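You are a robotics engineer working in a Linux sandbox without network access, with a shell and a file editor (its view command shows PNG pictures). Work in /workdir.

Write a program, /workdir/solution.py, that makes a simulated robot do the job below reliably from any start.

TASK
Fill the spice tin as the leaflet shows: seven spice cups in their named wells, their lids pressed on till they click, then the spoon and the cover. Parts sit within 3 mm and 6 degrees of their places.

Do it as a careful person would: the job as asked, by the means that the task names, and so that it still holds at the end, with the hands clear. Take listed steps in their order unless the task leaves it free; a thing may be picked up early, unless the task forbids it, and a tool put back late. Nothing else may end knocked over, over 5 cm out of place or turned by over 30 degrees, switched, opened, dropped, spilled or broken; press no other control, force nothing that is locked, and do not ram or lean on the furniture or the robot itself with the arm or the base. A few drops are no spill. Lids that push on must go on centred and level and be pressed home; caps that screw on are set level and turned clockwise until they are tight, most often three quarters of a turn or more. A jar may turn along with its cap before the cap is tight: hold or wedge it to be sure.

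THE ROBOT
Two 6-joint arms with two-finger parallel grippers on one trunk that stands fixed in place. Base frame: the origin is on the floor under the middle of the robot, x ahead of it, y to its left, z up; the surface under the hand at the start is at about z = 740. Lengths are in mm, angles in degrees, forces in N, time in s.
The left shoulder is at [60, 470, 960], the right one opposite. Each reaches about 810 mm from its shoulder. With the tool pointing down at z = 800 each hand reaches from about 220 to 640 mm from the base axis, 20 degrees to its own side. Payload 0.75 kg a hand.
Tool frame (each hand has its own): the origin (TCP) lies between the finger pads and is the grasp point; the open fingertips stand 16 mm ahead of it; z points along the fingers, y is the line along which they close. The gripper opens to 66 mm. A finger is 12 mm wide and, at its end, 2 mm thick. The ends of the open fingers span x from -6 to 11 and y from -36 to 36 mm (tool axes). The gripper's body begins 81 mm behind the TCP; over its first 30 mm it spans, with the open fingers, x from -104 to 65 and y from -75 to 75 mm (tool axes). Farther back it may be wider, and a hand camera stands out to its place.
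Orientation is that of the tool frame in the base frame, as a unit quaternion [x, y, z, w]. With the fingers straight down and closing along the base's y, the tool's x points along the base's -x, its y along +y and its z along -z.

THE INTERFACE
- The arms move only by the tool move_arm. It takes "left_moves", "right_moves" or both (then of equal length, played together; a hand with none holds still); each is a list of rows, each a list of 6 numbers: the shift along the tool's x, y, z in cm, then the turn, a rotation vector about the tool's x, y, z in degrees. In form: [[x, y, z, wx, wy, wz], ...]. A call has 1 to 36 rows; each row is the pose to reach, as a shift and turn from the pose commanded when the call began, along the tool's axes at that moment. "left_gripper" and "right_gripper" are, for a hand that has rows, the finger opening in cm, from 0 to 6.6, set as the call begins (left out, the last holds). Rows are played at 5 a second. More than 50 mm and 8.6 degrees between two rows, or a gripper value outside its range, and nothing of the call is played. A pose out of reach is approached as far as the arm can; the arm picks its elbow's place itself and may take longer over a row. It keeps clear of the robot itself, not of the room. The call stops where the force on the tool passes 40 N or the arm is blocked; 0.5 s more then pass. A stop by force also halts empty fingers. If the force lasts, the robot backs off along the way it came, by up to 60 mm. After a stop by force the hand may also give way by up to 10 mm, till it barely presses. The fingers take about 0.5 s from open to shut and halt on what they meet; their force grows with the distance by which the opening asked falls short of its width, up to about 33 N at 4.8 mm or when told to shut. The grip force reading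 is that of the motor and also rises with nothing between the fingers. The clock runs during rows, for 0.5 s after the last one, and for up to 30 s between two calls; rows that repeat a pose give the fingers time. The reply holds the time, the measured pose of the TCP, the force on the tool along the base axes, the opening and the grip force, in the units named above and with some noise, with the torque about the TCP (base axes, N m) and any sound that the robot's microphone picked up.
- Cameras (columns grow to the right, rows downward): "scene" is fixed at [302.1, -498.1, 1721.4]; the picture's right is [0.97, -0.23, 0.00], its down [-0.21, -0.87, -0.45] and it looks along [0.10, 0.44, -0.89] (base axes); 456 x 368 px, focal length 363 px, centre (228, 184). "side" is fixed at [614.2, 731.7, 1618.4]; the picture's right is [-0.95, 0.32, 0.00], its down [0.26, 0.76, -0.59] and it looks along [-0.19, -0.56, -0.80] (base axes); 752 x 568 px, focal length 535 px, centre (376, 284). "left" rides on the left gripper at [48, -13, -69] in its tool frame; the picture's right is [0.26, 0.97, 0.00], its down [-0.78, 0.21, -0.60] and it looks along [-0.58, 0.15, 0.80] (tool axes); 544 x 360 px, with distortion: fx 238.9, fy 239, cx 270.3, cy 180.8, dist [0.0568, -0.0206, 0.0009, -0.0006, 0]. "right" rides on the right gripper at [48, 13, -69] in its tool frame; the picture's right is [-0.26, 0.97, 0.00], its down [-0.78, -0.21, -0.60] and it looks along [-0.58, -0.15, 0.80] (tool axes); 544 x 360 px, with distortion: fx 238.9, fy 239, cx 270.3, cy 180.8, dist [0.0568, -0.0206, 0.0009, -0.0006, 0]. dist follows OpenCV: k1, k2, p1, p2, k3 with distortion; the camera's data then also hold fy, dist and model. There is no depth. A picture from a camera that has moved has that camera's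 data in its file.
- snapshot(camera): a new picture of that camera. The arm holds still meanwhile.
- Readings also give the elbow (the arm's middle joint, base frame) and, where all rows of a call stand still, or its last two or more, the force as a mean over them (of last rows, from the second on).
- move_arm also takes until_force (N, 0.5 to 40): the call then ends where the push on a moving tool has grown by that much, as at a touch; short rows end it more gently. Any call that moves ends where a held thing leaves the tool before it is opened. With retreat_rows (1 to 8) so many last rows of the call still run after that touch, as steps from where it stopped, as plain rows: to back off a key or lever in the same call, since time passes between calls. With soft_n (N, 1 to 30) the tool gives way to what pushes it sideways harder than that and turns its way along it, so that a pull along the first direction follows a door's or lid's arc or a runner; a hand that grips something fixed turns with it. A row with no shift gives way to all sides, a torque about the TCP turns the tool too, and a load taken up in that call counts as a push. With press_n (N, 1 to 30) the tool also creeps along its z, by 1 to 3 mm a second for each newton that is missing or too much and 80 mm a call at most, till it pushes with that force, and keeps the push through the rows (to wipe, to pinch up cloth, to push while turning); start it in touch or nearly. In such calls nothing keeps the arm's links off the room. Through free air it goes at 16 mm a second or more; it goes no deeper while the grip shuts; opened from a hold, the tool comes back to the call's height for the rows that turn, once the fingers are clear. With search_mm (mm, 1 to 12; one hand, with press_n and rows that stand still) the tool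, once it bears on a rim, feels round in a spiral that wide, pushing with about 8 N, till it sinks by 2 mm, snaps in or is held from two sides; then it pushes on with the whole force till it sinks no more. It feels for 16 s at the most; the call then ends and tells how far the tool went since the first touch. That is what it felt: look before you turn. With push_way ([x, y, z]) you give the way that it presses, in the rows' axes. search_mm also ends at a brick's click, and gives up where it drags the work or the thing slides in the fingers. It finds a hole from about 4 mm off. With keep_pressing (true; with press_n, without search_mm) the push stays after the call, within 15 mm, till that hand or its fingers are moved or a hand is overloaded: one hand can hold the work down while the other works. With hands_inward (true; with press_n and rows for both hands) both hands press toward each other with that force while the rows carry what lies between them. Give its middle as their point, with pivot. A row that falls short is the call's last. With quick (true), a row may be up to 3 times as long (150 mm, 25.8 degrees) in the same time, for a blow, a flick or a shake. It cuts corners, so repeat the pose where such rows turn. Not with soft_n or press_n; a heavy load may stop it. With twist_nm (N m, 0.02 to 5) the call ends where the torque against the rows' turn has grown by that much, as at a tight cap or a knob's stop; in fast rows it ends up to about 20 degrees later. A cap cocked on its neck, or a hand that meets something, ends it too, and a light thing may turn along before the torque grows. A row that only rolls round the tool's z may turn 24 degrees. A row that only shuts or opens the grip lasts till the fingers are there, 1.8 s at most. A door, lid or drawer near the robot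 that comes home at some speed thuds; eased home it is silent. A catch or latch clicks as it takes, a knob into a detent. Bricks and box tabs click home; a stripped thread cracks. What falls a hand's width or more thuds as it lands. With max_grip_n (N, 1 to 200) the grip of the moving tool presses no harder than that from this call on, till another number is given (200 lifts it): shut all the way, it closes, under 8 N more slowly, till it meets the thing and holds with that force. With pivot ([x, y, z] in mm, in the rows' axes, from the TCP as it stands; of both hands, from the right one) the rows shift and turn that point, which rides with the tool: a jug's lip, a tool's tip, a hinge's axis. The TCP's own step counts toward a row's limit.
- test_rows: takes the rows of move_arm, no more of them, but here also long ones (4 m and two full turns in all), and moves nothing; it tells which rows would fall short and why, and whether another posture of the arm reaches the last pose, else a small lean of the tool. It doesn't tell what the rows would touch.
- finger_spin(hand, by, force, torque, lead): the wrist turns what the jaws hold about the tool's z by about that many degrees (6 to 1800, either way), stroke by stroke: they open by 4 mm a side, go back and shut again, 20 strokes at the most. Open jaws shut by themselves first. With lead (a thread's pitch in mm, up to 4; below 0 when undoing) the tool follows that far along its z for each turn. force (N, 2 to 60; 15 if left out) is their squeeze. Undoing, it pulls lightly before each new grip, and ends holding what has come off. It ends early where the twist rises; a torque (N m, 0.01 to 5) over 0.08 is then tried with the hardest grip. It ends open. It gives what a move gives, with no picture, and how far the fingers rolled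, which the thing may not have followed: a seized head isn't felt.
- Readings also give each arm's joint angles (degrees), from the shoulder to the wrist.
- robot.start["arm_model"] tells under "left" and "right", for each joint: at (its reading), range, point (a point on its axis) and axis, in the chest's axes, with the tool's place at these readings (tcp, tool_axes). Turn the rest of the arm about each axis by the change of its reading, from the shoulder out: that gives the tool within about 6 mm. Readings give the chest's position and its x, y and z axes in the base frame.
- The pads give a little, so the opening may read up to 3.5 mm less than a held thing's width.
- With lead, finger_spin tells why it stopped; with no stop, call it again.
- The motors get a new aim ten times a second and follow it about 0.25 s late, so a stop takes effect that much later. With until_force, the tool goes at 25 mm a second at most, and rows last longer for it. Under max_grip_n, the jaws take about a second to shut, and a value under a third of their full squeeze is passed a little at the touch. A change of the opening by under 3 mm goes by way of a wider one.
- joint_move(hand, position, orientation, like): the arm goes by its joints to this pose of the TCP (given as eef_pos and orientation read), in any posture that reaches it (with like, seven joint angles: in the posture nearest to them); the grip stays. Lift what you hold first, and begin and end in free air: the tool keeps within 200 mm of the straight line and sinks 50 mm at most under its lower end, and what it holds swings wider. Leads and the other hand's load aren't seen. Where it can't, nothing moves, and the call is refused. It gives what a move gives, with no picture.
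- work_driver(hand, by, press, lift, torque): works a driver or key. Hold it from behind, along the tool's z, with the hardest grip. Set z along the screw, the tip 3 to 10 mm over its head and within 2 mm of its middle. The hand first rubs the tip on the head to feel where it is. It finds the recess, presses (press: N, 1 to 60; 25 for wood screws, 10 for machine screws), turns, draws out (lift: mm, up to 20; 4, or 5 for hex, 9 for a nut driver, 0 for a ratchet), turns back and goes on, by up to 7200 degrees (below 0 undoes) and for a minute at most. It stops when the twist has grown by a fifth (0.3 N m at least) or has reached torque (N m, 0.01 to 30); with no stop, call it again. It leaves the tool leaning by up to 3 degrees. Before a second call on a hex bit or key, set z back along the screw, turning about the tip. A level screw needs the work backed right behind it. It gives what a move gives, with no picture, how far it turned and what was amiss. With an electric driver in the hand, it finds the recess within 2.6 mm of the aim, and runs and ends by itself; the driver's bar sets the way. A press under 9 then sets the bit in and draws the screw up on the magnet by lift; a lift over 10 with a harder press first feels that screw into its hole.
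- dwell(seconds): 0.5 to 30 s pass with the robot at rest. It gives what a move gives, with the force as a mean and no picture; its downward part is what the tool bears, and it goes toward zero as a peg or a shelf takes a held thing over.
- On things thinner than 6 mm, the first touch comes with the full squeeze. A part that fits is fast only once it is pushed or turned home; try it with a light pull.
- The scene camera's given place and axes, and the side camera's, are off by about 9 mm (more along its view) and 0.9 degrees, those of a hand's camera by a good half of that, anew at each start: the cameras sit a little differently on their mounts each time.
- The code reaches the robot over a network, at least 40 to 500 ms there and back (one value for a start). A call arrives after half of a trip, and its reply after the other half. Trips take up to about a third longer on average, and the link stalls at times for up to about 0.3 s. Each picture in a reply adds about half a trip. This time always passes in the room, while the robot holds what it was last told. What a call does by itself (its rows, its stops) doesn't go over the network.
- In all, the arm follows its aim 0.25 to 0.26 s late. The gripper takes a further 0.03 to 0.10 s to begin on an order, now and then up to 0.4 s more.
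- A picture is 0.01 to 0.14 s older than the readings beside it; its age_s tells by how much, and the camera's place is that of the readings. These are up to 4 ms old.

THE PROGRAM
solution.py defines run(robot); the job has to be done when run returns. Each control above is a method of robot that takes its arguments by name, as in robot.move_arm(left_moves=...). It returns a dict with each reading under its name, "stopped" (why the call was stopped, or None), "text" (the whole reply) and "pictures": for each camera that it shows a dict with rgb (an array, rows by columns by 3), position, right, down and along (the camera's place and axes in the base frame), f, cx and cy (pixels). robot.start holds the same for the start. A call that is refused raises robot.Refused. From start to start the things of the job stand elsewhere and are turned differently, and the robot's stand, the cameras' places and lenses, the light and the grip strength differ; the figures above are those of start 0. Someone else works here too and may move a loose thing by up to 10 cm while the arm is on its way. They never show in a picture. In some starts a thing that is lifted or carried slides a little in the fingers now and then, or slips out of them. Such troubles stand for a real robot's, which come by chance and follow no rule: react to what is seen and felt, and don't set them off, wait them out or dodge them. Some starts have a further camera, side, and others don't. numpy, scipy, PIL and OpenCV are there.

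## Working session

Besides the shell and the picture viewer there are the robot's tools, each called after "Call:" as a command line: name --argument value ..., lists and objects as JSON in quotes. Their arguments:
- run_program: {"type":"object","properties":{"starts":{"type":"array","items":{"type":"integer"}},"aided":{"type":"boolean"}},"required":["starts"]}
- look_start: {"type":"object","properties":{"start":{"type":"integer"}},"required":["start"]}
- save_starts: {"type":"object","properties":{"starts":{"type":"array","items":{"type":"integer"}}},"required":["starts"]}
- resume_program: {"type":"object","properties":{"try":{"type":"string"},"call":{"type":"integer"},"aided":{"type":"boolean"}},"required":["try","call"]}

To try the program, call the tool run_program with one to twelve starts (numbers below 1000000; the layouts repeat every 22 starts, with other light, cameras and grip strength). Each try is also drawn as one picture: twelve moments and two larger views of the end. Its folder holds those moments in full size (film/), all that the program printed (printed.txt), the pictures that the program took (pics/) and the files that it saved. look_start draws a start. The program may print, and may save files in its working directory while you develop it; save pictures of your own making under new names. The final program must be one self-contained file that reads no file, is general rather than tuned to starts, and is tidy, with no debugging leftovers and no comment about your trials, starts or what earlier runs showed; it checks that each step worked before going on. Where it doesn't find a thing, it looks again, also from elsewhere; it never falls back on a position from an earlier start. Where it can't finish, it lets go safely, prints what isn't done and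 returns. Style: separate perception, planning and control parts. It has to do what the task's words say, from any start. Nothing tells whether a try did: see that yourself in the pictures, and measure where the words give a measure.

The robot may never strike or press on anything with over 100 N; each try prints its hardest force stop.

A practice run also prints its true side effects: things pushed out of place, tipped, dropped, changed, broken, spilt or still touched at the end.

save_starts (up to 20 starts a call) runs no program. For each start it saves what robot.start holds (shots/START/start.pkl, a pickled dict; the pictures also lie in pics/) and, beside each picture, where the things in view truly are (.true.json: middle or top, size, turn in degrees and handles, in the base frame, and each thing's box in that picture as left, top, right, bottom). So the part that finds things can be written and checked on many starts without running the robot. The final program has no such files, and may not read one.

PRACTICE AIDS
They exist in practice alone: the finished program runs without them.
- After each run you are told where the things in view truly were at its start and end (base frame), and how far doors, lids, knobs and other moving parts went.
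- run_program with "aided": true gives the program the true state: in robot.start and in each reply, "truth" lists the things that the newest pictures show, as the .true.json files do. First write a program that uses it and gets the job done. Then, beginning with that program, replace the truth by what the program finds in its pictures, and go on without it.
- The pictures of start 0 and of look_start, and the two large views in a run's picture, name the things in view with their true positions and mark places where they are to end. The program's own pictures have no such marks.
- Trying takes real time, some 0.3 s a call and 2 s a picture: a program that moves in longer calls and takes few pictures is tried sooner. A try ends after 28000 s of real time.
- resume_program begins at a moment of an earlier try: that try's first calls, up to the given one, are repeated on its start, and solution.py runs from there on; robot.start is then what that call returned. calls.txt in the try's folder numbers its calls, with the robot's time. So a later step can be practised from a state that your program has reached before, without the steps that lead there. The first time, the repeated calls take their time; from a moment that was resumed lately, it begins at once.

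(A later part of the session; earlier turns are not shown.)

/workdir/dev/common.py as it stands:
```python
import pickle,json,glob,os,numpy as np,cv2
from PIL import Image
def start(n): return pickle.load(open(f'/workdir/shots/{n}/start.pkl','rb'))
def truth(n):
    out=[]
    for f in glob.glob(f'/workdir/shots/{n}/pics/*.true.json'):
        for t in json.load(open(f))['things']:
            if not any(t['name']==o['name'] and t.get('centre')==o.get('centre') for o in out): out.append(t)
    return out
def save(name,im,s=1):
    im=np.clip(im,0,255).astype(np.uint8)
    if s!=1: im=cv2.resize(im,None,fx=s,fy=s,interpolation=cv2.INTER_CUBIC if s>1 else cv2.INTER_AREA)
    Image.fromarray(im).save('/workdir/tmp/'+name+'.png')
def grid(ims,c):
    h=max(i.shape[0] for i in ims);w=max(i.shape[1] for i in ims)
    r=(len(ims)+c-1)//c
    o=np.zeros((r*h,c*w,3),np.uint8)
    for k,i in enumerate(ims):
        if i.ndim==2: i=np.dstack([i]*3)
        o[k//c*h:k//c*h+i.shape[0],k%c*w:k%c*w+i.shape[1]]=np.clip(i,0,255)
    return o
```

View /workdir/tmp/a.png

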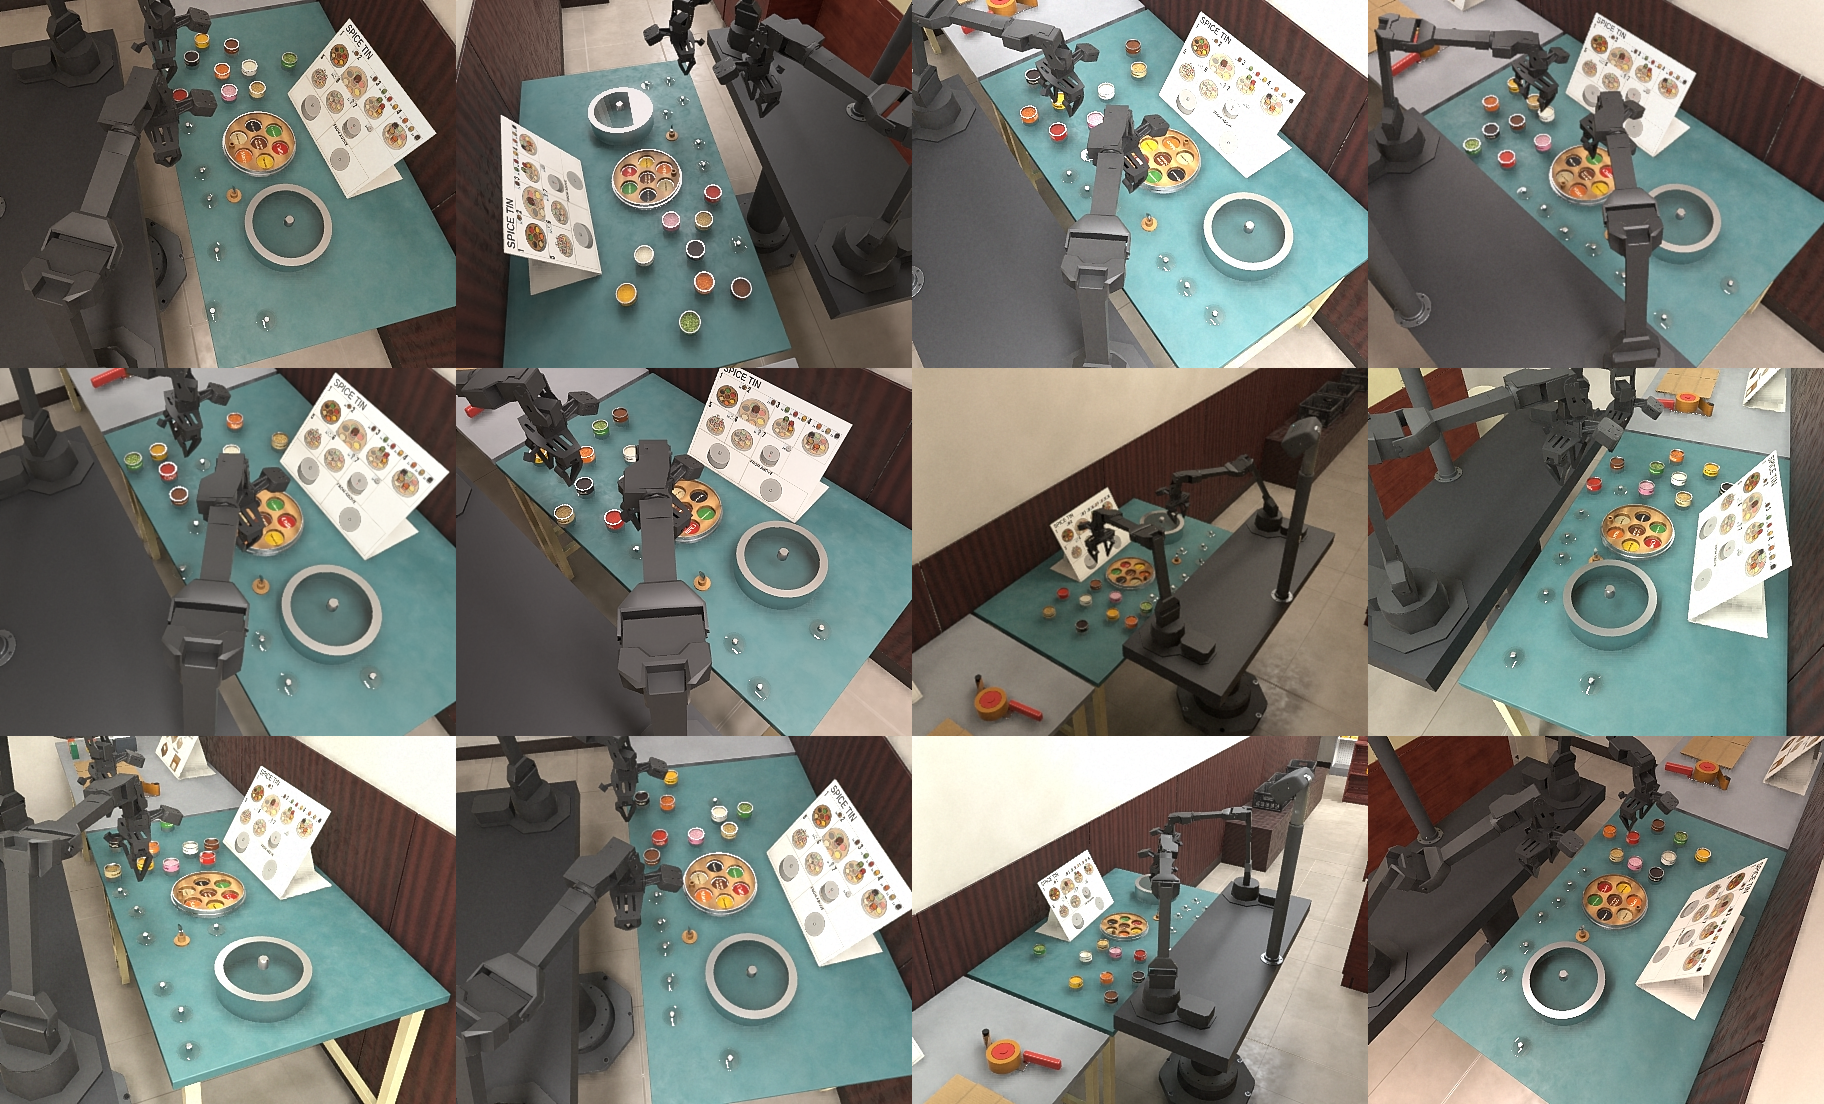

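View /workdir/tmp/b.png

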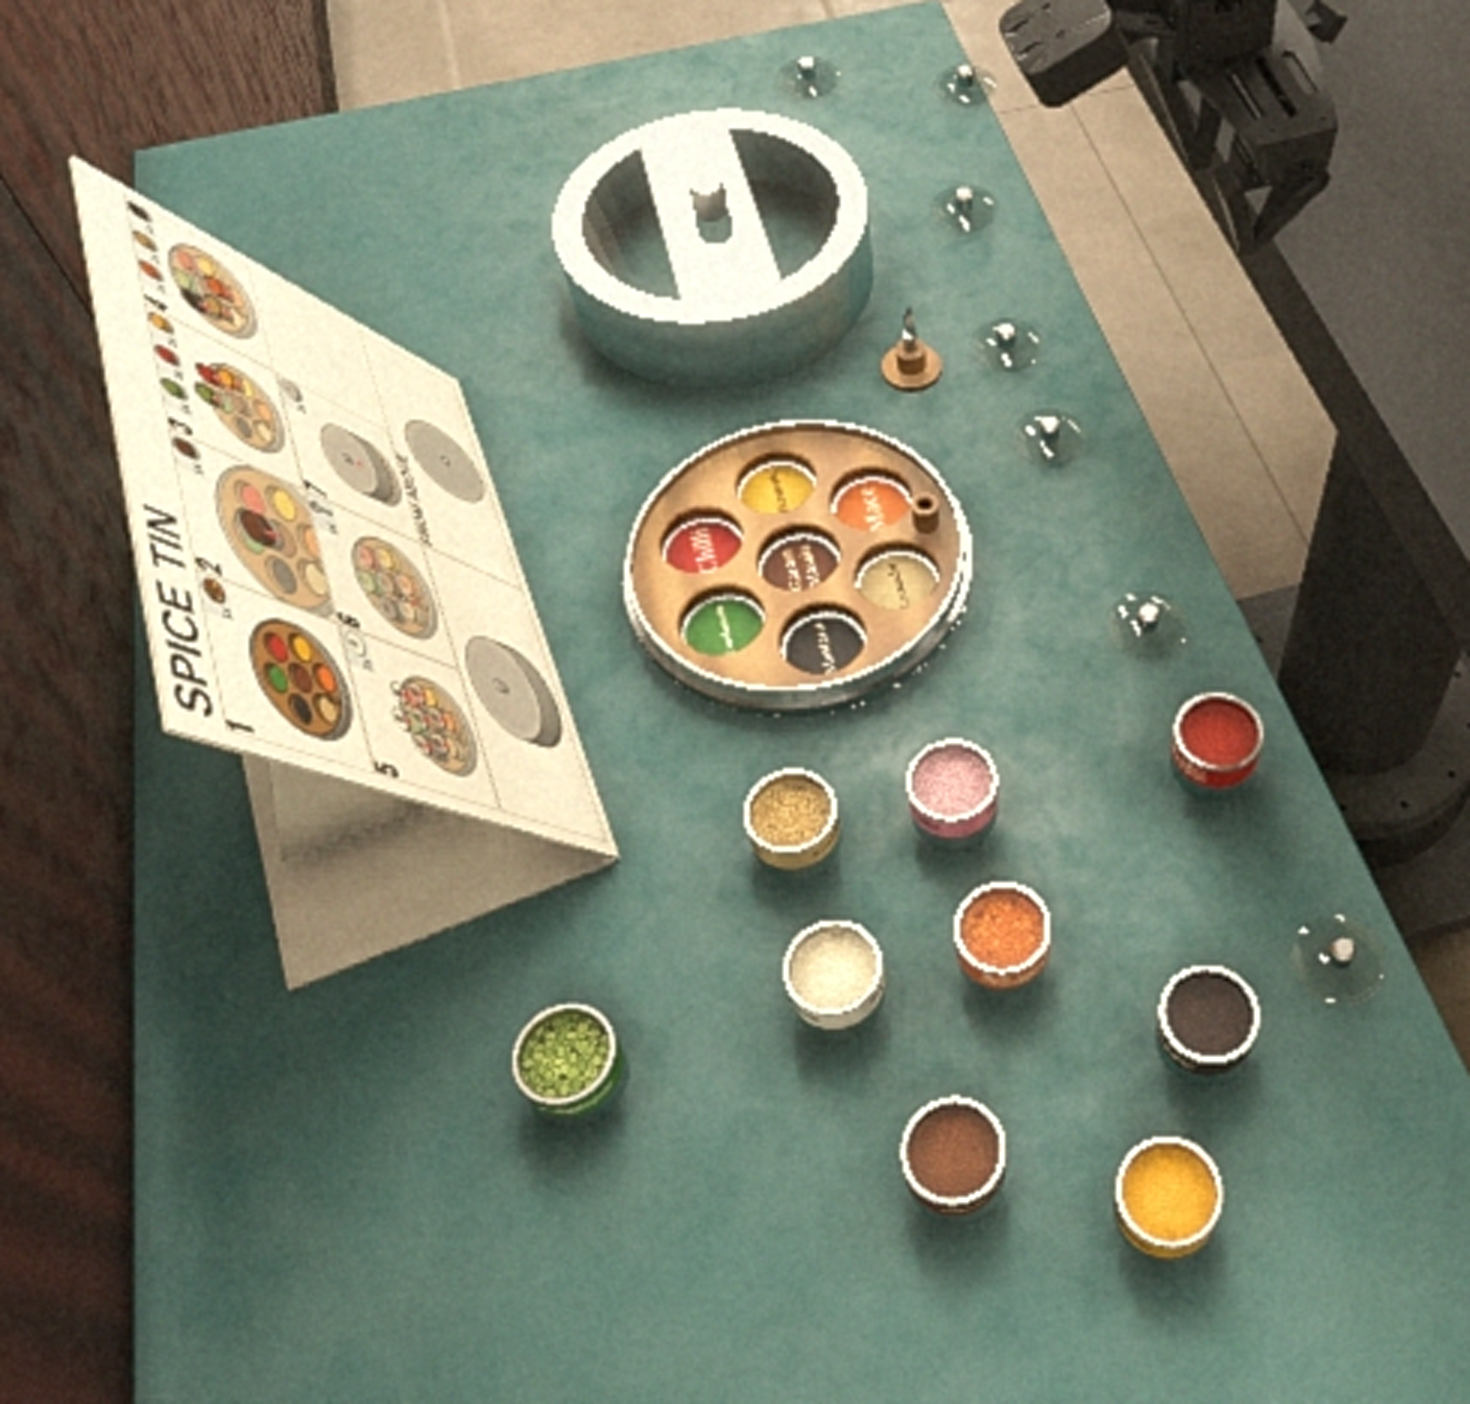

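```bash
cd /workdir/dev; cat >> common.py <<'E'
def proj(p,P):
    P=np.asarray(P,float)-p['position']
    x=P@p['right'];y=P@p['down'];z=P@p['along']
    x=x/z;y=y/z
    if 'dist' in p:
        k1,k2,p1,p2,k3=p['dist'];r=x*x+y*y;g=1+k1*r+k2*r*r+k3*r**3
        x,y=x*g+2*p1*x*y+p2*(r+2*x*x),y*g+p1*(r+2*y*y)+2*p2*x*y
    return np.stack([p['f']*x+p['cx'],p.get('fy',p['f'])*y+p['cy']],-1)
def top(p,c,half,z,res=1.):
    a=np.arange(-half,half,res)
    Y,X=np.meshgrid(c[1]-a,c[0]-a)
    uv=proj(p,np.dstack([X,Y,np.full_like(X,z)])).astype(np.float32)
    return cv2.remap(p['rgb'],uv[...,0],uv[...,1],cv2.INTER_CUBIC)
E
python3 -c "
from common import *
ims=[]
for n in range(24):
    s=start(n);t=[t for t in truth(n) if t['name']=='spice tin'][0]
    im=top(s['pictures']['side'],t['centre'],140,760).copy();cv2.putText(im,f'{n} {t[\"yaw\"]}',(2,15),0,.5,(255,255,0));ims.append(im)
    print(n,s['pictures']['side']['position'],s['pictures']['side']['f'],sorted(t['name'][:-4] for t in truth(n) if t['name'].endswith('cup')),sum(t['name']=='cup lid' for t in truth(n)),s['left_eef_pos'],s['right_eef_pos'])
save('a',grid(ims,6))
im=np.full((700,1400,3),255,np.uint8)
for n in range(22):
  for t in truth(n):
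    c={'cup lid':(0,0,255),'spice tin':(0,150,0),'tin cover':(0,0,0),'spice spoon':(255,0,255)}.get(t['name'],(255,0,0))
    cv2.circle(im,(int(700-t['centre'][1]),int(850-t['centre'][0])),4,c,-1)
for y in (470,-470):
  for r in (500,600,700):cv2.circle(im,(700-y,850-60),r,(180,180,180))
save('b',im)
"
```

```text
0 [ 614.2  731.7 1618.4] 535.0 ['cardamom', 'chilli', 'coriander', 'garam masala', 'mace', 'mustard', 'turmeric'] 6 [318.1, 156.0, 1063.2] [279.6, -69.4, 1058.6]
1 [ -361.2 -1053.   1980.2] 780.3 ['cardamom', 'chilli', 'coriander', 'garam masala', 'mace', 'mustard', 'turmeric'] 6 [262.3, 123.1, 1080.4] [377.9, -175.9, 997.4]
2 [ 767.3  580.2 1698.6] 511.8 ['cardamom', 'chilli', 'coriander', 'garam masala', 'mace', 'mustard', 'turmeric'] 6 [327.3, 134.8, 1022.8] [319.1, -151.8, 1033.7]
3 [ 598.4 -552.7 1723.6] 507.4 ['cardamom', 'chilli', 'coriander', 'garam masala', 'mace', 'mustard', 'turmeric'] 6 [368.3, 196.7, 1006.4] [335.5, -108.0, 1038.1]
4 [  10.2 1139.3 1603.1] 780.3 ['cardamom', 'chilli', 'coriander', 'garam masala', 'mace', 'mustard', 'turmeric'] 6 [359.8, 211.5, 991.6] [341.9, -84.2, 988.7]
5 [ 739.6 -557.2 1697. ] 558.0 ['cardamom', 'chilli', 'coriander', 'garam masala', 'mace', 'mustard', 'turmeric'] 6 [277.5, 81.1, 1077.0] [320.5, -149.4, 1036.3]
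6 [ 726.5  675.3 1665.2] 518.9 ['black salt', 'cardamom', 'chilli', 'coriander', 'garam masala', 'mace', 'mustard', 'turmeric'] 5 [457.6, 358.9, 984.2] [346.2, -60.9, 990.3]
7 [-469.9  953.1 2136. ] 780.3 ['cardamom', 'chilli', 'coriander', 'garam masala', 'mace', 'mustard', 'turmeric'] 6 [336.2, 107.9, 1002.9] [316.9, -157.1, 1069.9]
8 [-236.3 1134.5 1599.8] 780.3 ['cardamom', 'chilli', 'coriander', 'garam masala', 'mace', 'mustard', 'turmeric'] 6 [319.8, 152.7, 1063.7] [331.8, -119.6, 1019.0]
9 [ 892.3  868.7 1498.8] 603.0 ['cardamom', 'chilli', 'coriander', 'garam masala', 'mace', 'mustard', 'turmeric'] 6 [363.0, 278.2, 975.0] [344.8, -70.2, 996.3]
10 [ 678.   831.  1418.9] 634.0 ['cardamom', 'chilli', 'coriander', 'garam masala', 'mace', 'mustard', 'turmeric'] 6 [284.4, 49.9, 1064.7] [431.3, -386.3, 997.1]
11 [ 205.4  847.3 1561.7] 561.6 ['cardamom', 'chilli', 'coriander', 'garam masala', 'mace', 'mustard', 'turmeric'] 6 [457.4, 303.3, 985.2] [351.1, -21.5, 1023.7]
12 [  96.7  879.8 1928.2] 688.3 ['cardamom', 'chilli', 'coriander', 'garam masala', 'mace', 'mustard', 'turmeric'] 6 [362.9, 206.5, 996.7] [280.3, -66.9, 1035.2]
13 [-283.8 1365.9 1954.4] 780.3 ['cardamom', 'chilli', 'coriander', 'garam masala', 'mace', 'mustard', 'turmeric'] 6 [450.2, 324.4, 1014.9] [341.4, -88.0, 1020.3]
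14 [ 707.2 -869.5 1465.5] 547.3 ['cardamom', 'chilli', 'coriander', 'garam masala', 'mace', 'mustard', 'turmeric'] 6 [335.3, 111.9, 1025.2] [359.5, -213.3, 1040.5]
15 [ 797.5 -817.9 1512.5] 571.3 ['cardamom', 'chilli', 'coriander', 'garam masala', 'mace', 'mustard', 'turmeric'] 6 [337.4, 103.7, 989.4] [411.6, -290.3, 1028.5]
16 [  77.8  832.1 1397.6] 717.2 ['cardamom', 'chilli', 'coriander', 'garam masala', 'mace', 'mustard', 'turmeric'] 6 [367.6, 199.4, 1010.0] [333.9, -114.7, 1038.1]
17 [ 772.5 -424.6 1743.7] 530.1 ['cardamom', 'chilli', 'coriander', 'garam masala', 'mace', 'mustard', 'turmeric'] 6 [331.3, 124.3, 1023.0] [268.7, -106.2, 1072.9]
18 [ 664.1  602.9 1640. ] 526.4 ['cardamom', 'chilli', 'coriander', 'garam masala', 'mace', 'mustard', 'turmeric'] 6 [329.3, 129.2, 1046.5] [311.3, -166.4, 1068.3]
19 [  723.7 -1510.   1745.3] 780.3 ['cardamom', 'chilli', 'coriander', 'garam masala', 'mace', 'mustard', 'turmeric'] 6 [342.8, 85.1, 1004.7] [323.0, -143.7, 1035.6]
20 [-600.8 -914.1 2000.2] 780.3 ['cardamom', 'chilli', 'coriander', 'garam masala', 'mace', 'mustard', 'turmeric'] 6 [336.8, 106.0, 998.5] [322.4, -142.6, 1000.1]
21 [-533.3 -943.  2083.5] 780.3 ['cardamom', 'chilli', 'coriander', 'garam masala', 'mace', 'mustard', 'turmeric'] 6 [300.1, 188.5, 1079.8] [319.3, -150.4, 1031.1]
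22 [  24.8  943.7 1826.8] 778.9 ['cardamom', 'chilli', 'coriander', 'garam masala', 'mace', 'mustard', 'turmeric'] 6 [361.2, 211.0, 1050.0] [322.8, -141.7, 990.8]
23 [ 815.4 -677.1 1959.1] 780.3 ['cardamom', 'chilli', 'coriander', 'garam masala', 'mace', 'mustard', 'turmeric'] 6 [325.5, 137.8, 989.3] [363.1, -205.6, 1024.0]
```

View /workdir/tmp/a.png

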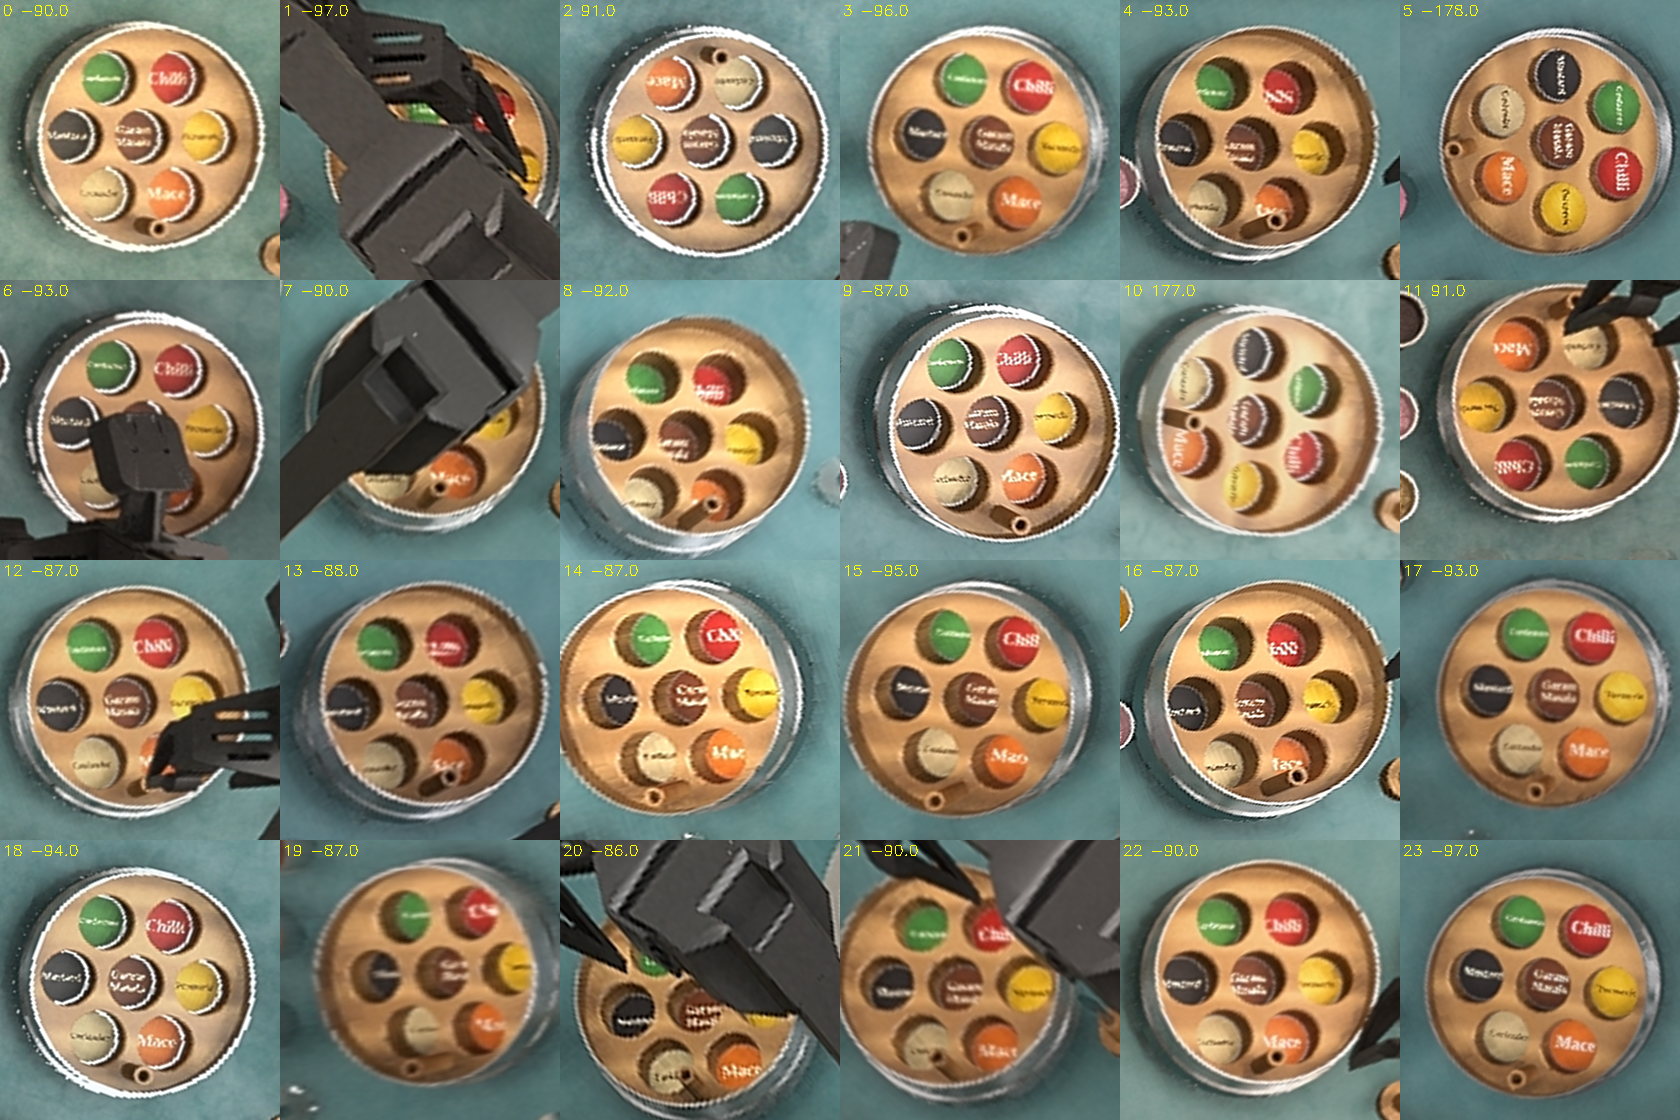

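View /workdir/tmp/b.png

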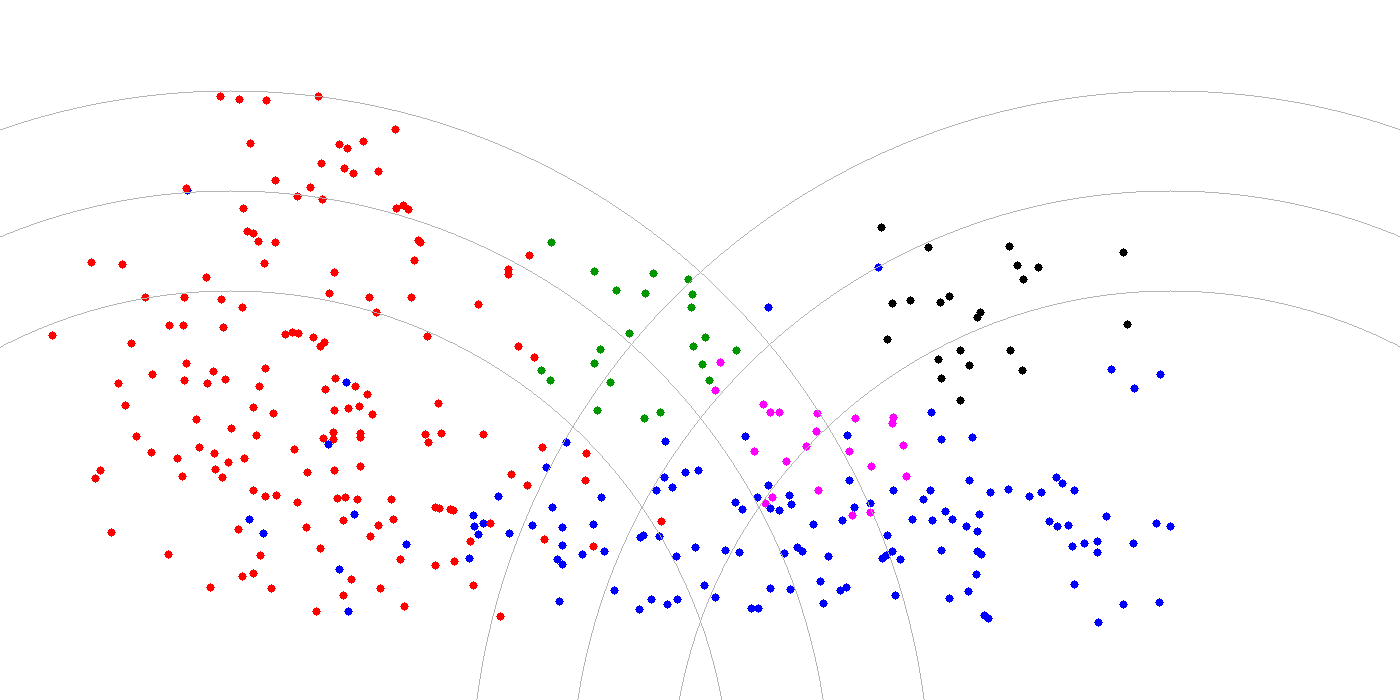

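```bash
cd /workdir/dev; python3 -c "
from common import *
save('a',grid([start(n)['pictures'][c]['rgb'] for c in ('left','right') for n in (0,6,9,10,11,19)],3))
"
```

```text
(no output)
```

View /workdir/tmp/a.png

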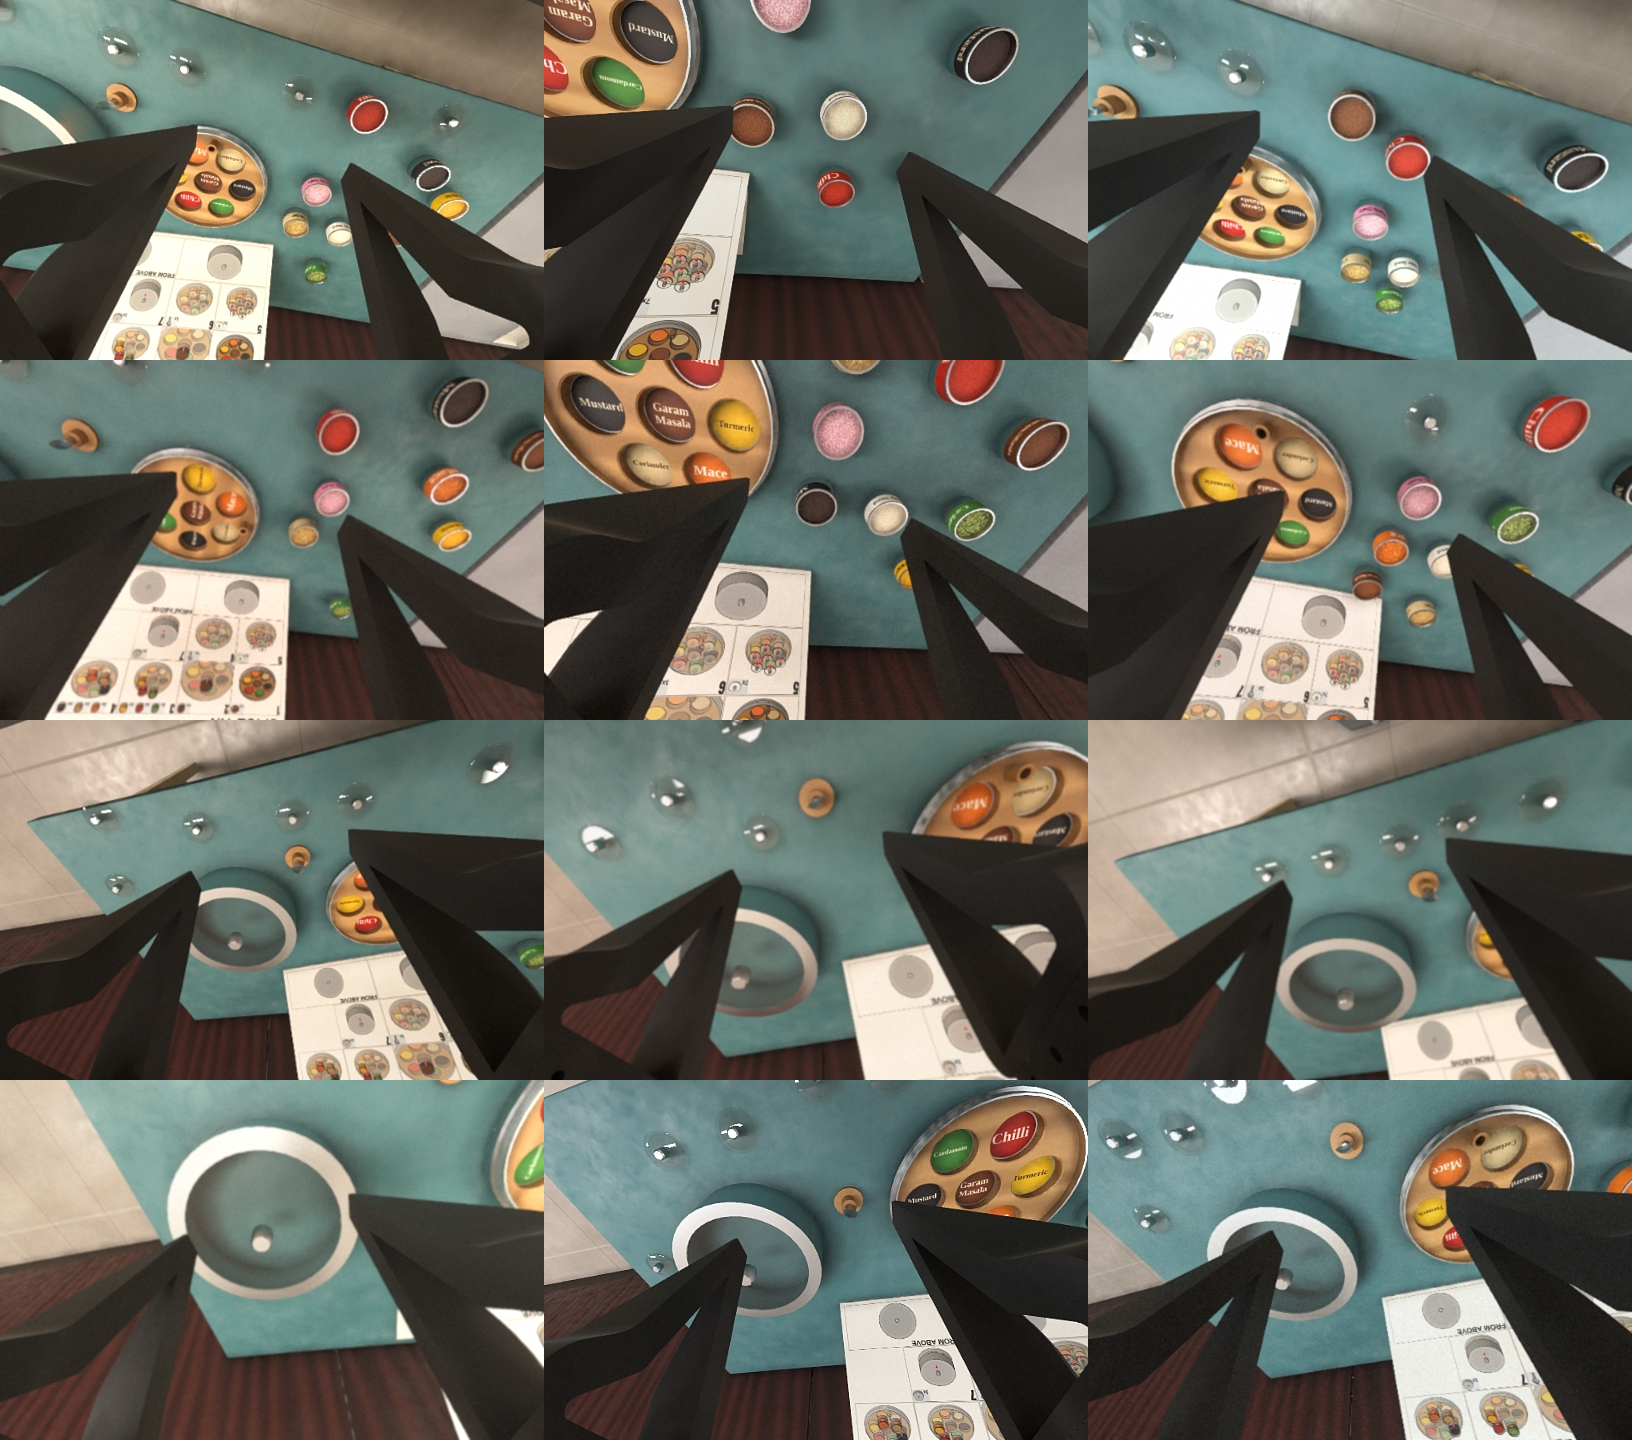

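```bash
cd /workdir; cat > dev/base.py <<'E'
import numpy as np, pickle, os, time
from scipy.spatial.transform import Rotation as Rot
SH={'left':np.array([60,470,960.]),'right':np.array([60,-470,960.])}
def toolR(head,tilt):
    """tool x points (horizontally) along head; fingers lean toward head by tilt"""
    h=np.radians(head);t=np.radians(tilt)
    d=np.array([np.cos(h),np.sin(h),0]);u=np.array([0,0,1.])
    z=np.sin(t)*d-np.cos(t)*u;x=np.cos(t)*d+np.sin(t)*u
    return np.column_stack([x,np.cross(z,x),z])
class Bot:
    def __init__(s,robot):
        s.r=robot;s.last=robot.start;s.log=[];s.cmd={h:s.pose(h) for h in SH}
    def pose(s,h): return np.array(s.last[h+'_eef_pos']),Rot.from_quat(s.last[h+'_orientation']).as_matrix()
    def rows(s,h,p,R,step=40,dstep=8,hold=1):
        p0,R0=s.cmd[h];d=R0.T@(np.array(p)-p0);w=Rot.from_matrix(R0.T@R).as_rotvec(degrees=True)
        n=int(max(1,np.ceil(np.linalg.norm(d)/step),np.ceil(np.linalg.norm(w)/dstep)))
        return [[*map(float,d/10*min(k,n)/n),*map(float,w*min(k,n)/n)] for k in range(1,n+1+hold)]
    def go(s,h,p,R=None,grip=None,step=40,hold=1,**kw):
        if R is None: R=s.cmd[h][1]
        a={h+'_moves':s.rows(h,p,R,step,hold=hold)}
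        if grip is not None:a[h+'_gripper']=grip/10
        t=time.time();s.last=s.r.move_arm(**a,**kw);s.cmd[h]=(np.array(p,float),R)
        q,Q=s.pose(h);L=s.last
        print('go',h,np.round(p,1),'err',np.round(q-p,1),np.round(Rot.from_matrix(Q@R.T).as_rotvec(degrees=True),1),'F',L[h+'_contact_force'],'w',L[h+'_gripper_width'],L[h+'_gripper_force'],'q',L[h+'_joint angles'],L['stopped'],list(L.get('pictures',[])),'t',L['time'],round(time.time()-t,1))
        return L
    def snap(s,c,tag=''):
        t=time.time();r=s.r.snapshot(camera=c);r['tag']=tag;r['cam']=c;s.log.append(r)
        pickle.dump(s.log,open('log.pkl','wb'));return r
E
cat dev/base.py > solution.py; cat >> solution.py <<'E'
def run(robot):
    print(os.getcwd(),os.path.exists('/workdir/dev'),[a for a in dir(robot) if a[0]!='_'])
    b=Bot(robot)
    print(b.go('right',[300,-300,1050],toolR(215,0))['text'])
    print(b.snap('right')['text'])
    b.go('left',[600,250,1000],toolR(160,-10));b.snap('left')
    b.go('left',[680,230,1000],toolR(160,-20));b.snap('left');b.snap('side')
    b.go('left',[660,120,1000],toolR(160,-25));b.snap('left')
    b.go('left',[450,200,950],toolR(150,0));b.snap('left')
    b.go('left',[450,200,950],toolR(60,0));b.snap('left')
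    b.go('left',[500,130,920],toolR(-15,20));b.snap('left')
    b.go('left',[560,84,900],toolR(-15,30));b.snap('left');b.snap('side');b.snap('scene')
    b.go('left',[560,84,840],toolR(-15,30));b.snap('left')
    b.go('left',[500,84,840],toolR(-15,30));b.snap('left')
    b.go('left',[354,202,840],toolR(-15,10));b.snap('left')
    b.go('left',[354,202,795],toolR(-15,10));b.snap('left')
    b.go('left',[354,202,900],toolR(-15,10),grip=0);b.snap('left')
    b.go('right',[400,-100,860],toolR(225,0));b.snap('right')
    b.go('right',[420,-90,830],toolR(225,-20));b.snap('right')
    b.go('right',[420,-70,830],toolR(180,-20));b.snap('right')
    b.go('right',[420,-70,920],toolR(180,-20))
    b.go('right',[530,-220,920],toolR(205,-20))
    b.go('right',[530,-220,870],toolR(205,-20));b.snap('right')
E
```

```text
(no output)
```

Call:
run_program --starts '[0]' --aided true

```text
start 0: the program ran to its end; ended at 39 s after 39 calls; force stops 0; side effects: none; picture: runs/003_start0/film.png
truly, at the start (base frame, mm): spice tin middle [560.0, 84.0, 760.0], turned -90.0 degrees; garam masala cup middle [573.0, 494.0, 761.0], turned 113.0 degrees; turmeric cup middle [476.0, 548.0, 761.0], turned -6.0 degrees; chilli cup middle [351.0, 309.0, 761.0], turned 8.0 degrees; cardamom cup middle [754.0, 382.0, 761.0], turned -99.0 degrees; mustard cup middle [422.0, 469.0, 761.0], turned -3.0 degrees; coriander cup middle [608.0, 280.0, 761.0], turned -20.0 degrees; mace cup middle [513.0, 387.0, 761.0], turned 93.0 degrees; spice spoon middle [438.0, -70.0, 774.0], turned -90.0 degrees; tin cover middle [550.0, -210.0, 787.0], turned -90.0 degrees; cup lid middle [354.0, 202.0, 751.0], turned 163.0 degrees; cup lid middle [331.0, 451.0, 751.0], turned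 -104.0 degrees; cup lid middle [363.0, 28.0, 751.0], turned -63.0 degrees; cup lid middle [365.0, -68.0, 751.0], turned -81.0 degrees; cup lid middle [351.0, -223.0, 751.0], turned -105.0 degrees; cup lid middle [304.0, -372.0, 751.0], turned 114.0 degrees
truly, at the end (base frame, mm): spice tin middle [560.0, 84.0, 760.0], turned -90.0 degrees; garam masala cup middle [573.0, 494.0, 761.0], turned 113.0 degrees; turmeric cup middle [476.0, 548.0, 761.0], turned -6.0 degrees; chilli cup middle [351.0, 309.0, 761.0], turned 8.0 degrees; cardamom cup middle [754.0, 382.0, 761.0], turned -99.0 degrees; mustard cup middle [422.0, 469.0, 761.0], turned -3.0 degrees; coriander cup middle [608.0, 280.0, 761.0], turned -20.0 degrees; mace cup middle [513.0, 387.0, 761.0], turned 93.0 degrees; spice spoon middle [438.0, -70.0, 774.0], turned -90.0 degrees; tin cover middle [550.0, -210.0, 787.0], turned -90.0 degrees; cup lid middle [354.0, 202.0, 751.0], turned 163.0 degrees; cup lid middle [331.0, 451.0, 751.0], turned -104.0 degrees; cup lid middle [363.0, 28.0, 751.0], turned -63.0 degrees; cup lid middle [365.0, -68.0, 751.0], turned -81.0 degrees; cup lid middle [351.0, -223.0, 751.0], turned -105.0 degrees; cup lid middle [304.0, -372.0, 751.0], turned 114.0 degrees
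60  120 1000] err [-53.   86.8  -6.3] [ 3.5 11.2 -0.7] F [-4.2, 0.8, -0.7] w 66.0 0.1 q [25.9, 55.1, 0.0, 14.3, -0.6, 97.4, 5.2] None [] t 7.5 0.7
go left [450 200 950] err [-58.   88.5  33. ] [ 3.3 10.6  0.6] F [7.5, -4.0, 0.9] w 66.0 0.0 q [27.6, 12.4, 0.0, 89.4, 2.0, 89.2, -2.1] None [] t 10.1 1.3
go left [450 200 950] err [-58.8  89.5  37. ] [ 3.8 10.9  0.3] F [-1.7, -0.4, -1.6] w 66.0 0.0 q [27.6, 12.4, 0.0, 88.7, 1.8, 90.4, -92.3] None [] t 13.6 2.1
go left [500 130 920] err [-62.5  92.   30.9] [3.1 9.8 0.7] F [0.3, -0.1, 2.3] w 66.0 0.0 q [35.0, 14.6, 0.0, 92.3, -4.3, 64.1, -157.8] None [] t 16.7 1.6
go left [560  84 900] err [-73.5  96.6  13.6] [ 3.8 10.6 -0.1] F [-6.5, 5.6, 0.8] w 66.0 0.1 q [37.1, 23.9, 0.0, 87.1, -9.7, 52.2, -153.6] None [] t 18.3 0.8
go left [560  84 840] err [-77.7  96.9  20.2] [3.3 9.9 0. ] F [2.1, 0.3, 3.1] w 66.0 0.1 q [37.5, 27.3, 0.0, 92.8, -11.7, 42.4, -150.4] None [] t 20.3 0.9
go left [500  84 840] err [-76.6  96.4  19.2] [ 4.2 10.7 -0.3] F [6.5, -5.2, -2.1] w 66.0 0.0 q [42.6, 20.8, 0.0, 103.9, -14.7, 40.1, -143.0] None [] t 21.8 0.7
go left [354 202 840] err [-73.6  92.   57.7] [ 3.3 10.   0.1] F [4.2, -4.7, -1.9] w 66.0 0.0 q [38.8, -4.6, 0.0, 128.3, -0.4, 57.1, -156.0] None [] t 24.0 1.0
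go left [354 202 795] err [-80.9  97.8  64.6] [ 2.9  9.6 -0. ] F [1.9, 0.5, 2.9] w 66.0 0.1 q [38.8, -1.5, 0.0, 133.9, -0.4, 47.7, -156.0] None [] t 25.5 0.8
go left [354 202 900] err [-65.9  93.6  52.1] [ 3.9 10.6  0. ] F [1.1, -1.4, -4.2] w 0.0 25.8 q [37.7, -8.4, 0.0, 120.7, -0.4, 69.2, -157.3] None [] t 27.3 0.8
go right [ 400 -100  860] err [ 0.9 -2.  -1.8] [-0.   0.4 -0.3] F [-5.7, -5.6, 0.6] w 66.0 0.1 q [47.1, 35.8, 0.0, 75.8, 0.4, 68.7, 2.3] None [] t 30.0 1.5
go right [420 -90 830] err [-2.   2.5 -7.2] [-0.7  0.8  0.3] F [7.2, 7.6, -1.7] w 66.0 0.0 q [47.1, 32.5, 0.0, 91.8, -0.8, 36.8, 2.3] None [] t 31.8 0.8
go right [420 -70 830] err [-0.6 -2.2  0.4] [ 0.   0.3 -0.2] F [-4.7, -6.8, 0.4] w 66.0 0.1 q [53.7, 37.6, 0.0, 80.9, -20.3, 51.6, 65.2] None [] t 34.1 1.1
go right [420 -70 920] err [ -1.5  -3.1 -11.2] [-1.2  1.1 -0.6] F [0.5, 0.0, -3.7] w 66.0 0.0 q [53.8, 32.1, 0.0, 74.4, -17.8, 64.3, 60.5] None [] t 35.9 0.9
go right [ 530 -220  920] err [-2.4 -0.9 -5.7] [ 0.1  1.5 -0.2] F [-6.1, -2.1, -2.9] w 66.0 0.1 q [28.2, 25.6, 0.0, 84.0, -0.6, 51.7, 3.8] None [] t 37.8 1.0
go right [ 530 -220  870] err [0.3 1.4 6.1] [ 0.8  0.3 -0.1] F [0.1, 0.4, 2.9] w 66.0 0.1 q [28.3, 28.4, 0.0, 87.6, -0.5, 43.9, 3.8] None [] t 39.0 0.6
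```

```bash
cd /workdir/runs/003_start0; ls . film pics | head -40; head -50 printed.txt | cut -c1-400; head -5 calls.txt | cut -c1-300; cd ../../dev;  python3 -c "
from common import *
L=pickle.load(open('../runs/003_start0/log.pkl','rb'))
print(L[1].keys())
save('a',grid([l['pictures'][l['cam']]['rgb'] for l in L[1:] if l['cam'] in('left','right')],4))
"
```

```text
.:
calls.txt
film
film.png
log.pkl
pics
printed.txt
solution.py

film:
00_0s.png
01_6s.png
02_6s.png
03_14s.png
04_19s.png
05_19s.png
06_19s.png
07_24s.png
08_30s.png
09_36s.png
10_36s.png
11_39s.png

pics:
000_left.json
000_left.png
000_right.json
000_right.png
000_scene.json
000_scene.png
000_side.json
000_side.png
002_right.json
002_right.png
004_left.json
004_left.png
007_left.json
007_left.png
008_side.json
008_side.png
/workdir/runs/003_start0 True ['Refused', 'start']
go right [ 300 -300 1050] err [ 1.4  1.7 -1.5] [ 0.5  0.2 -0.2] F [5.0, 4.0, 3.0] w 66.0 0.0 q [35.1, -11.9, 0.0, 105.3, 0.5, 86.5, 0.2] None [] t 2.0 1.5
time: 2.0
left_eef_pos: [318.1, 155.7, 1063.1]
left_orientation: [0.002, 1.0, 0.008, -0.006]
left_contact_force: [1.3, -1.6, 0.6]
left_wrist_torque: [0.08, 0.01, 0.04]
left_gripper_width: 66.0
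left_gripper_force: 0.1
left_joint angles: [50.6, 10.1, 0.0, 76.5, 0.0, 94.6, 50.3]
left_elbow: [130.9, 384.1, 1245.0]
right_eef_pos: [301.4, -298.3, 1048.5]
right_orientation: [-0.299, 0.954, 0.005, 0.0]
right_contact_force: [5.0, 4.0, 3.0]
right_wrist_torque: [-0.09, 0.02, -0.07]
right_gripper_width: 66.0
right_gripper_force: 0.0
right_joint angles: [35.1, -11.9, 0.0, 105.3, 0.5, 86.5, 0.2]
right_elbow: [57.0, -471.9, 1265.9]
right joints allow a turn about the tool's z of: [170.0, -170.0]
chest position: [0.0, -0.0, 960.1]
chest axes: [[1.0, 0.0, 0.0], [0.0, 1.0, 0.0], [0.0, 0.0, 1.0]]
taken
go left [ 600  250 1000] err [-0.2 -1.6 -2.6] [-0.5  0.5  0.4] F [-15.2, 6.1, -4.5] w 66.0 0.0 q [22.2, 46.6, 0.0, 29.6, 0.3, 94.2, 2.6] None [] t 4.8 1.6
go left [ 680  230 1000] err [-66.1  12.4  -3.4] [ 2.2  8.2 -0.2] F [-5.1, 2.2, -0.8] w 66.0 0.1 q [22.2, 53.9, 0.0, 15.8, 0.3, 98.8, 2.3] None [] t 5.9 0.8
go left [ 660  120 1000] err [-53.   86.8  -6.3] [ 3.5 11.2 -0.7] F [-4.2, 0.8, -0.7] w 66.0 0.1 q [25.9, 55.1, 0.0, 14.3, -0.6, 97.4, 5.2] None [] t 7.5 0.7
go left [450 200 950] err [-58.   88.5  33. ] [ 3.3 10.6  0.6] F [7.5, -4.0, 0.9] w 66.0 0.0 q [27.6, 12.4, 0.0, 89.4, 2.0, 89.2, -2.1] None [] t 10.1 1.3
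go left [450 200 950] err [-58.8  89.5  37. ] [ 3.8 10.9  0.3] F [-1.7, -0.4, -1.6] w 66.0 0.0 q [27.6, 12.4, 0.0, 88.7, 1.8, 90.4, -92.3] None [] t 13.6 2.1
go left [500 130 920] err [-62.5  92.   30.9] [3.1 9.8 0.7] F [0.3, -0.1, 2.3] w 66.0 0.0 q [35.0, 14.6, 0.0, 92.3, -4.3, 64.1, -157.8] None [] t 16.7 1.6
go left [560  84 900] err [-73.5  96.6  13.6] [ 3.8 10.6 -0.1] F [-6.5, 5.6, 0.8] w 66.0 0.1 q [37.1, 23.9, 0.0, 87.1, -9.7, 52.2, -153.6] None [] t 18.3 0.8
go left [560  84 840] err [-77.7  96.9  20.2] [3.3 9.9 0. ] F [2.1, 0.3, 3.1] w 66.0 0.1 q [37.5, 27.3, 0.0, 92.8, -11.7, 42.4, -150.4] None [] t 20.3 0.9
go left [500  84 840] err [-76.6  96.4  19.2] [ 4.2 10.7 -0.3] F [6.5, -5.2, -2.1] w 66.0 0.0 q [42.6, 20.8, 0.0, 103.9, -14.7, 40.1, -143.0] None [] t 21.8 0.7
go left [354 202 840] err [-73.6  92.   57.7] [ 3.3 10.   0.1] F [4.2, -4.7, -1.9] w 66.0 0.0 q [38.8, -4.6, 0.0, 128.3, -0.4, 57.1, -156.0] None [] t 24.0 1.0
go left [354 202 795] err [-80.9  97.8  64.6] [ 2.9  9.6 -0. ] F [1.9, 0.5, 2.9] w 66.0 0.1 q [38.8, -1.5, 0.0, 133.9, -0.4, 47.7, -156.0] None [] t 25.5 0.8
go left [354 202 900] err [-65.9  93.6  52.1] [ 3.9 10.6  0. ] F [1.1, -1.4, -4.2] w 0.0 25.8 q [37.7, -8.4, 0.0, 120.7, -0.4, 69.2, -157.3] None [] t 27.3 0.8
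go right [ 400 -100  860] err [ 0.9 -2.  -1.8] [-0.   0.4 -0.3] F [-5.7, -5.6, 0.6] w 66.0 0.1 q [47.1, 35.8, 0.0, 75.8, 0.4, 68.7, 2.3] None [] t 30.0 1.5
go right [420 -90 830] err [-2.   2.5 -7.2] [-0.7  0.8  0.3] F [7.2, 7.6, -1.7] w 66.0 0.0 q [47.1, 32.5, 0.0, 91.8, -0.8, 36.8, 2.3] None [] t 31.8 0.8
go right [420 -70 830] err [-0.6 -2.2  0.4] [ 0.   0.3 -0.2] F [-4.7, -6.8, 0.4] w 66.0 0.1 q [53.7, 37.6, 0.0, 80.9, -20.3, 51.6, 65.2] None [] t 34.1 1.1
go right [420 -70 920] err [ -1.5  -3.1 -11.2] [-1.2  1.1 -0.6] F [0.5, 0.0, -3.7] w 66.0 0.0 q [53.8, 32.1, 0.0, 74.4, -17.8, 64.3, 60.5] None [] t 35.9 0.9
go right [ 530 -220  920] err [-2.4 -0.9 -5.7] [ 0.1  1.5 -0.2] F [-6.1, -2.1, -2.9] w 66.0 0.1 q [28.2, 25.6, 0.0, 84.0, -0.6, 51.7, 3.8] None [] t 37.8 1.0
go right [ 530 -220  870] err [0.3 1.4 6.1] [ 0.8  0.3 -0.1] F [0.1, 0.4, 2.9] w 66.0 0.1 q [28.3, 28.4, 0.0, 87.6, -0.5, 43.9, 3.8] None [] t 39.0 0.6
1 2.0 s move_arm
2 2.2 s snapshot
3 4.8 s move_arm
4 5.0 s snapshot
5 5.9 s move_arm
dict_keys(['stopped', 'text', 'taken', 'truth', 'pictures', 'tag', 'cam'])
```

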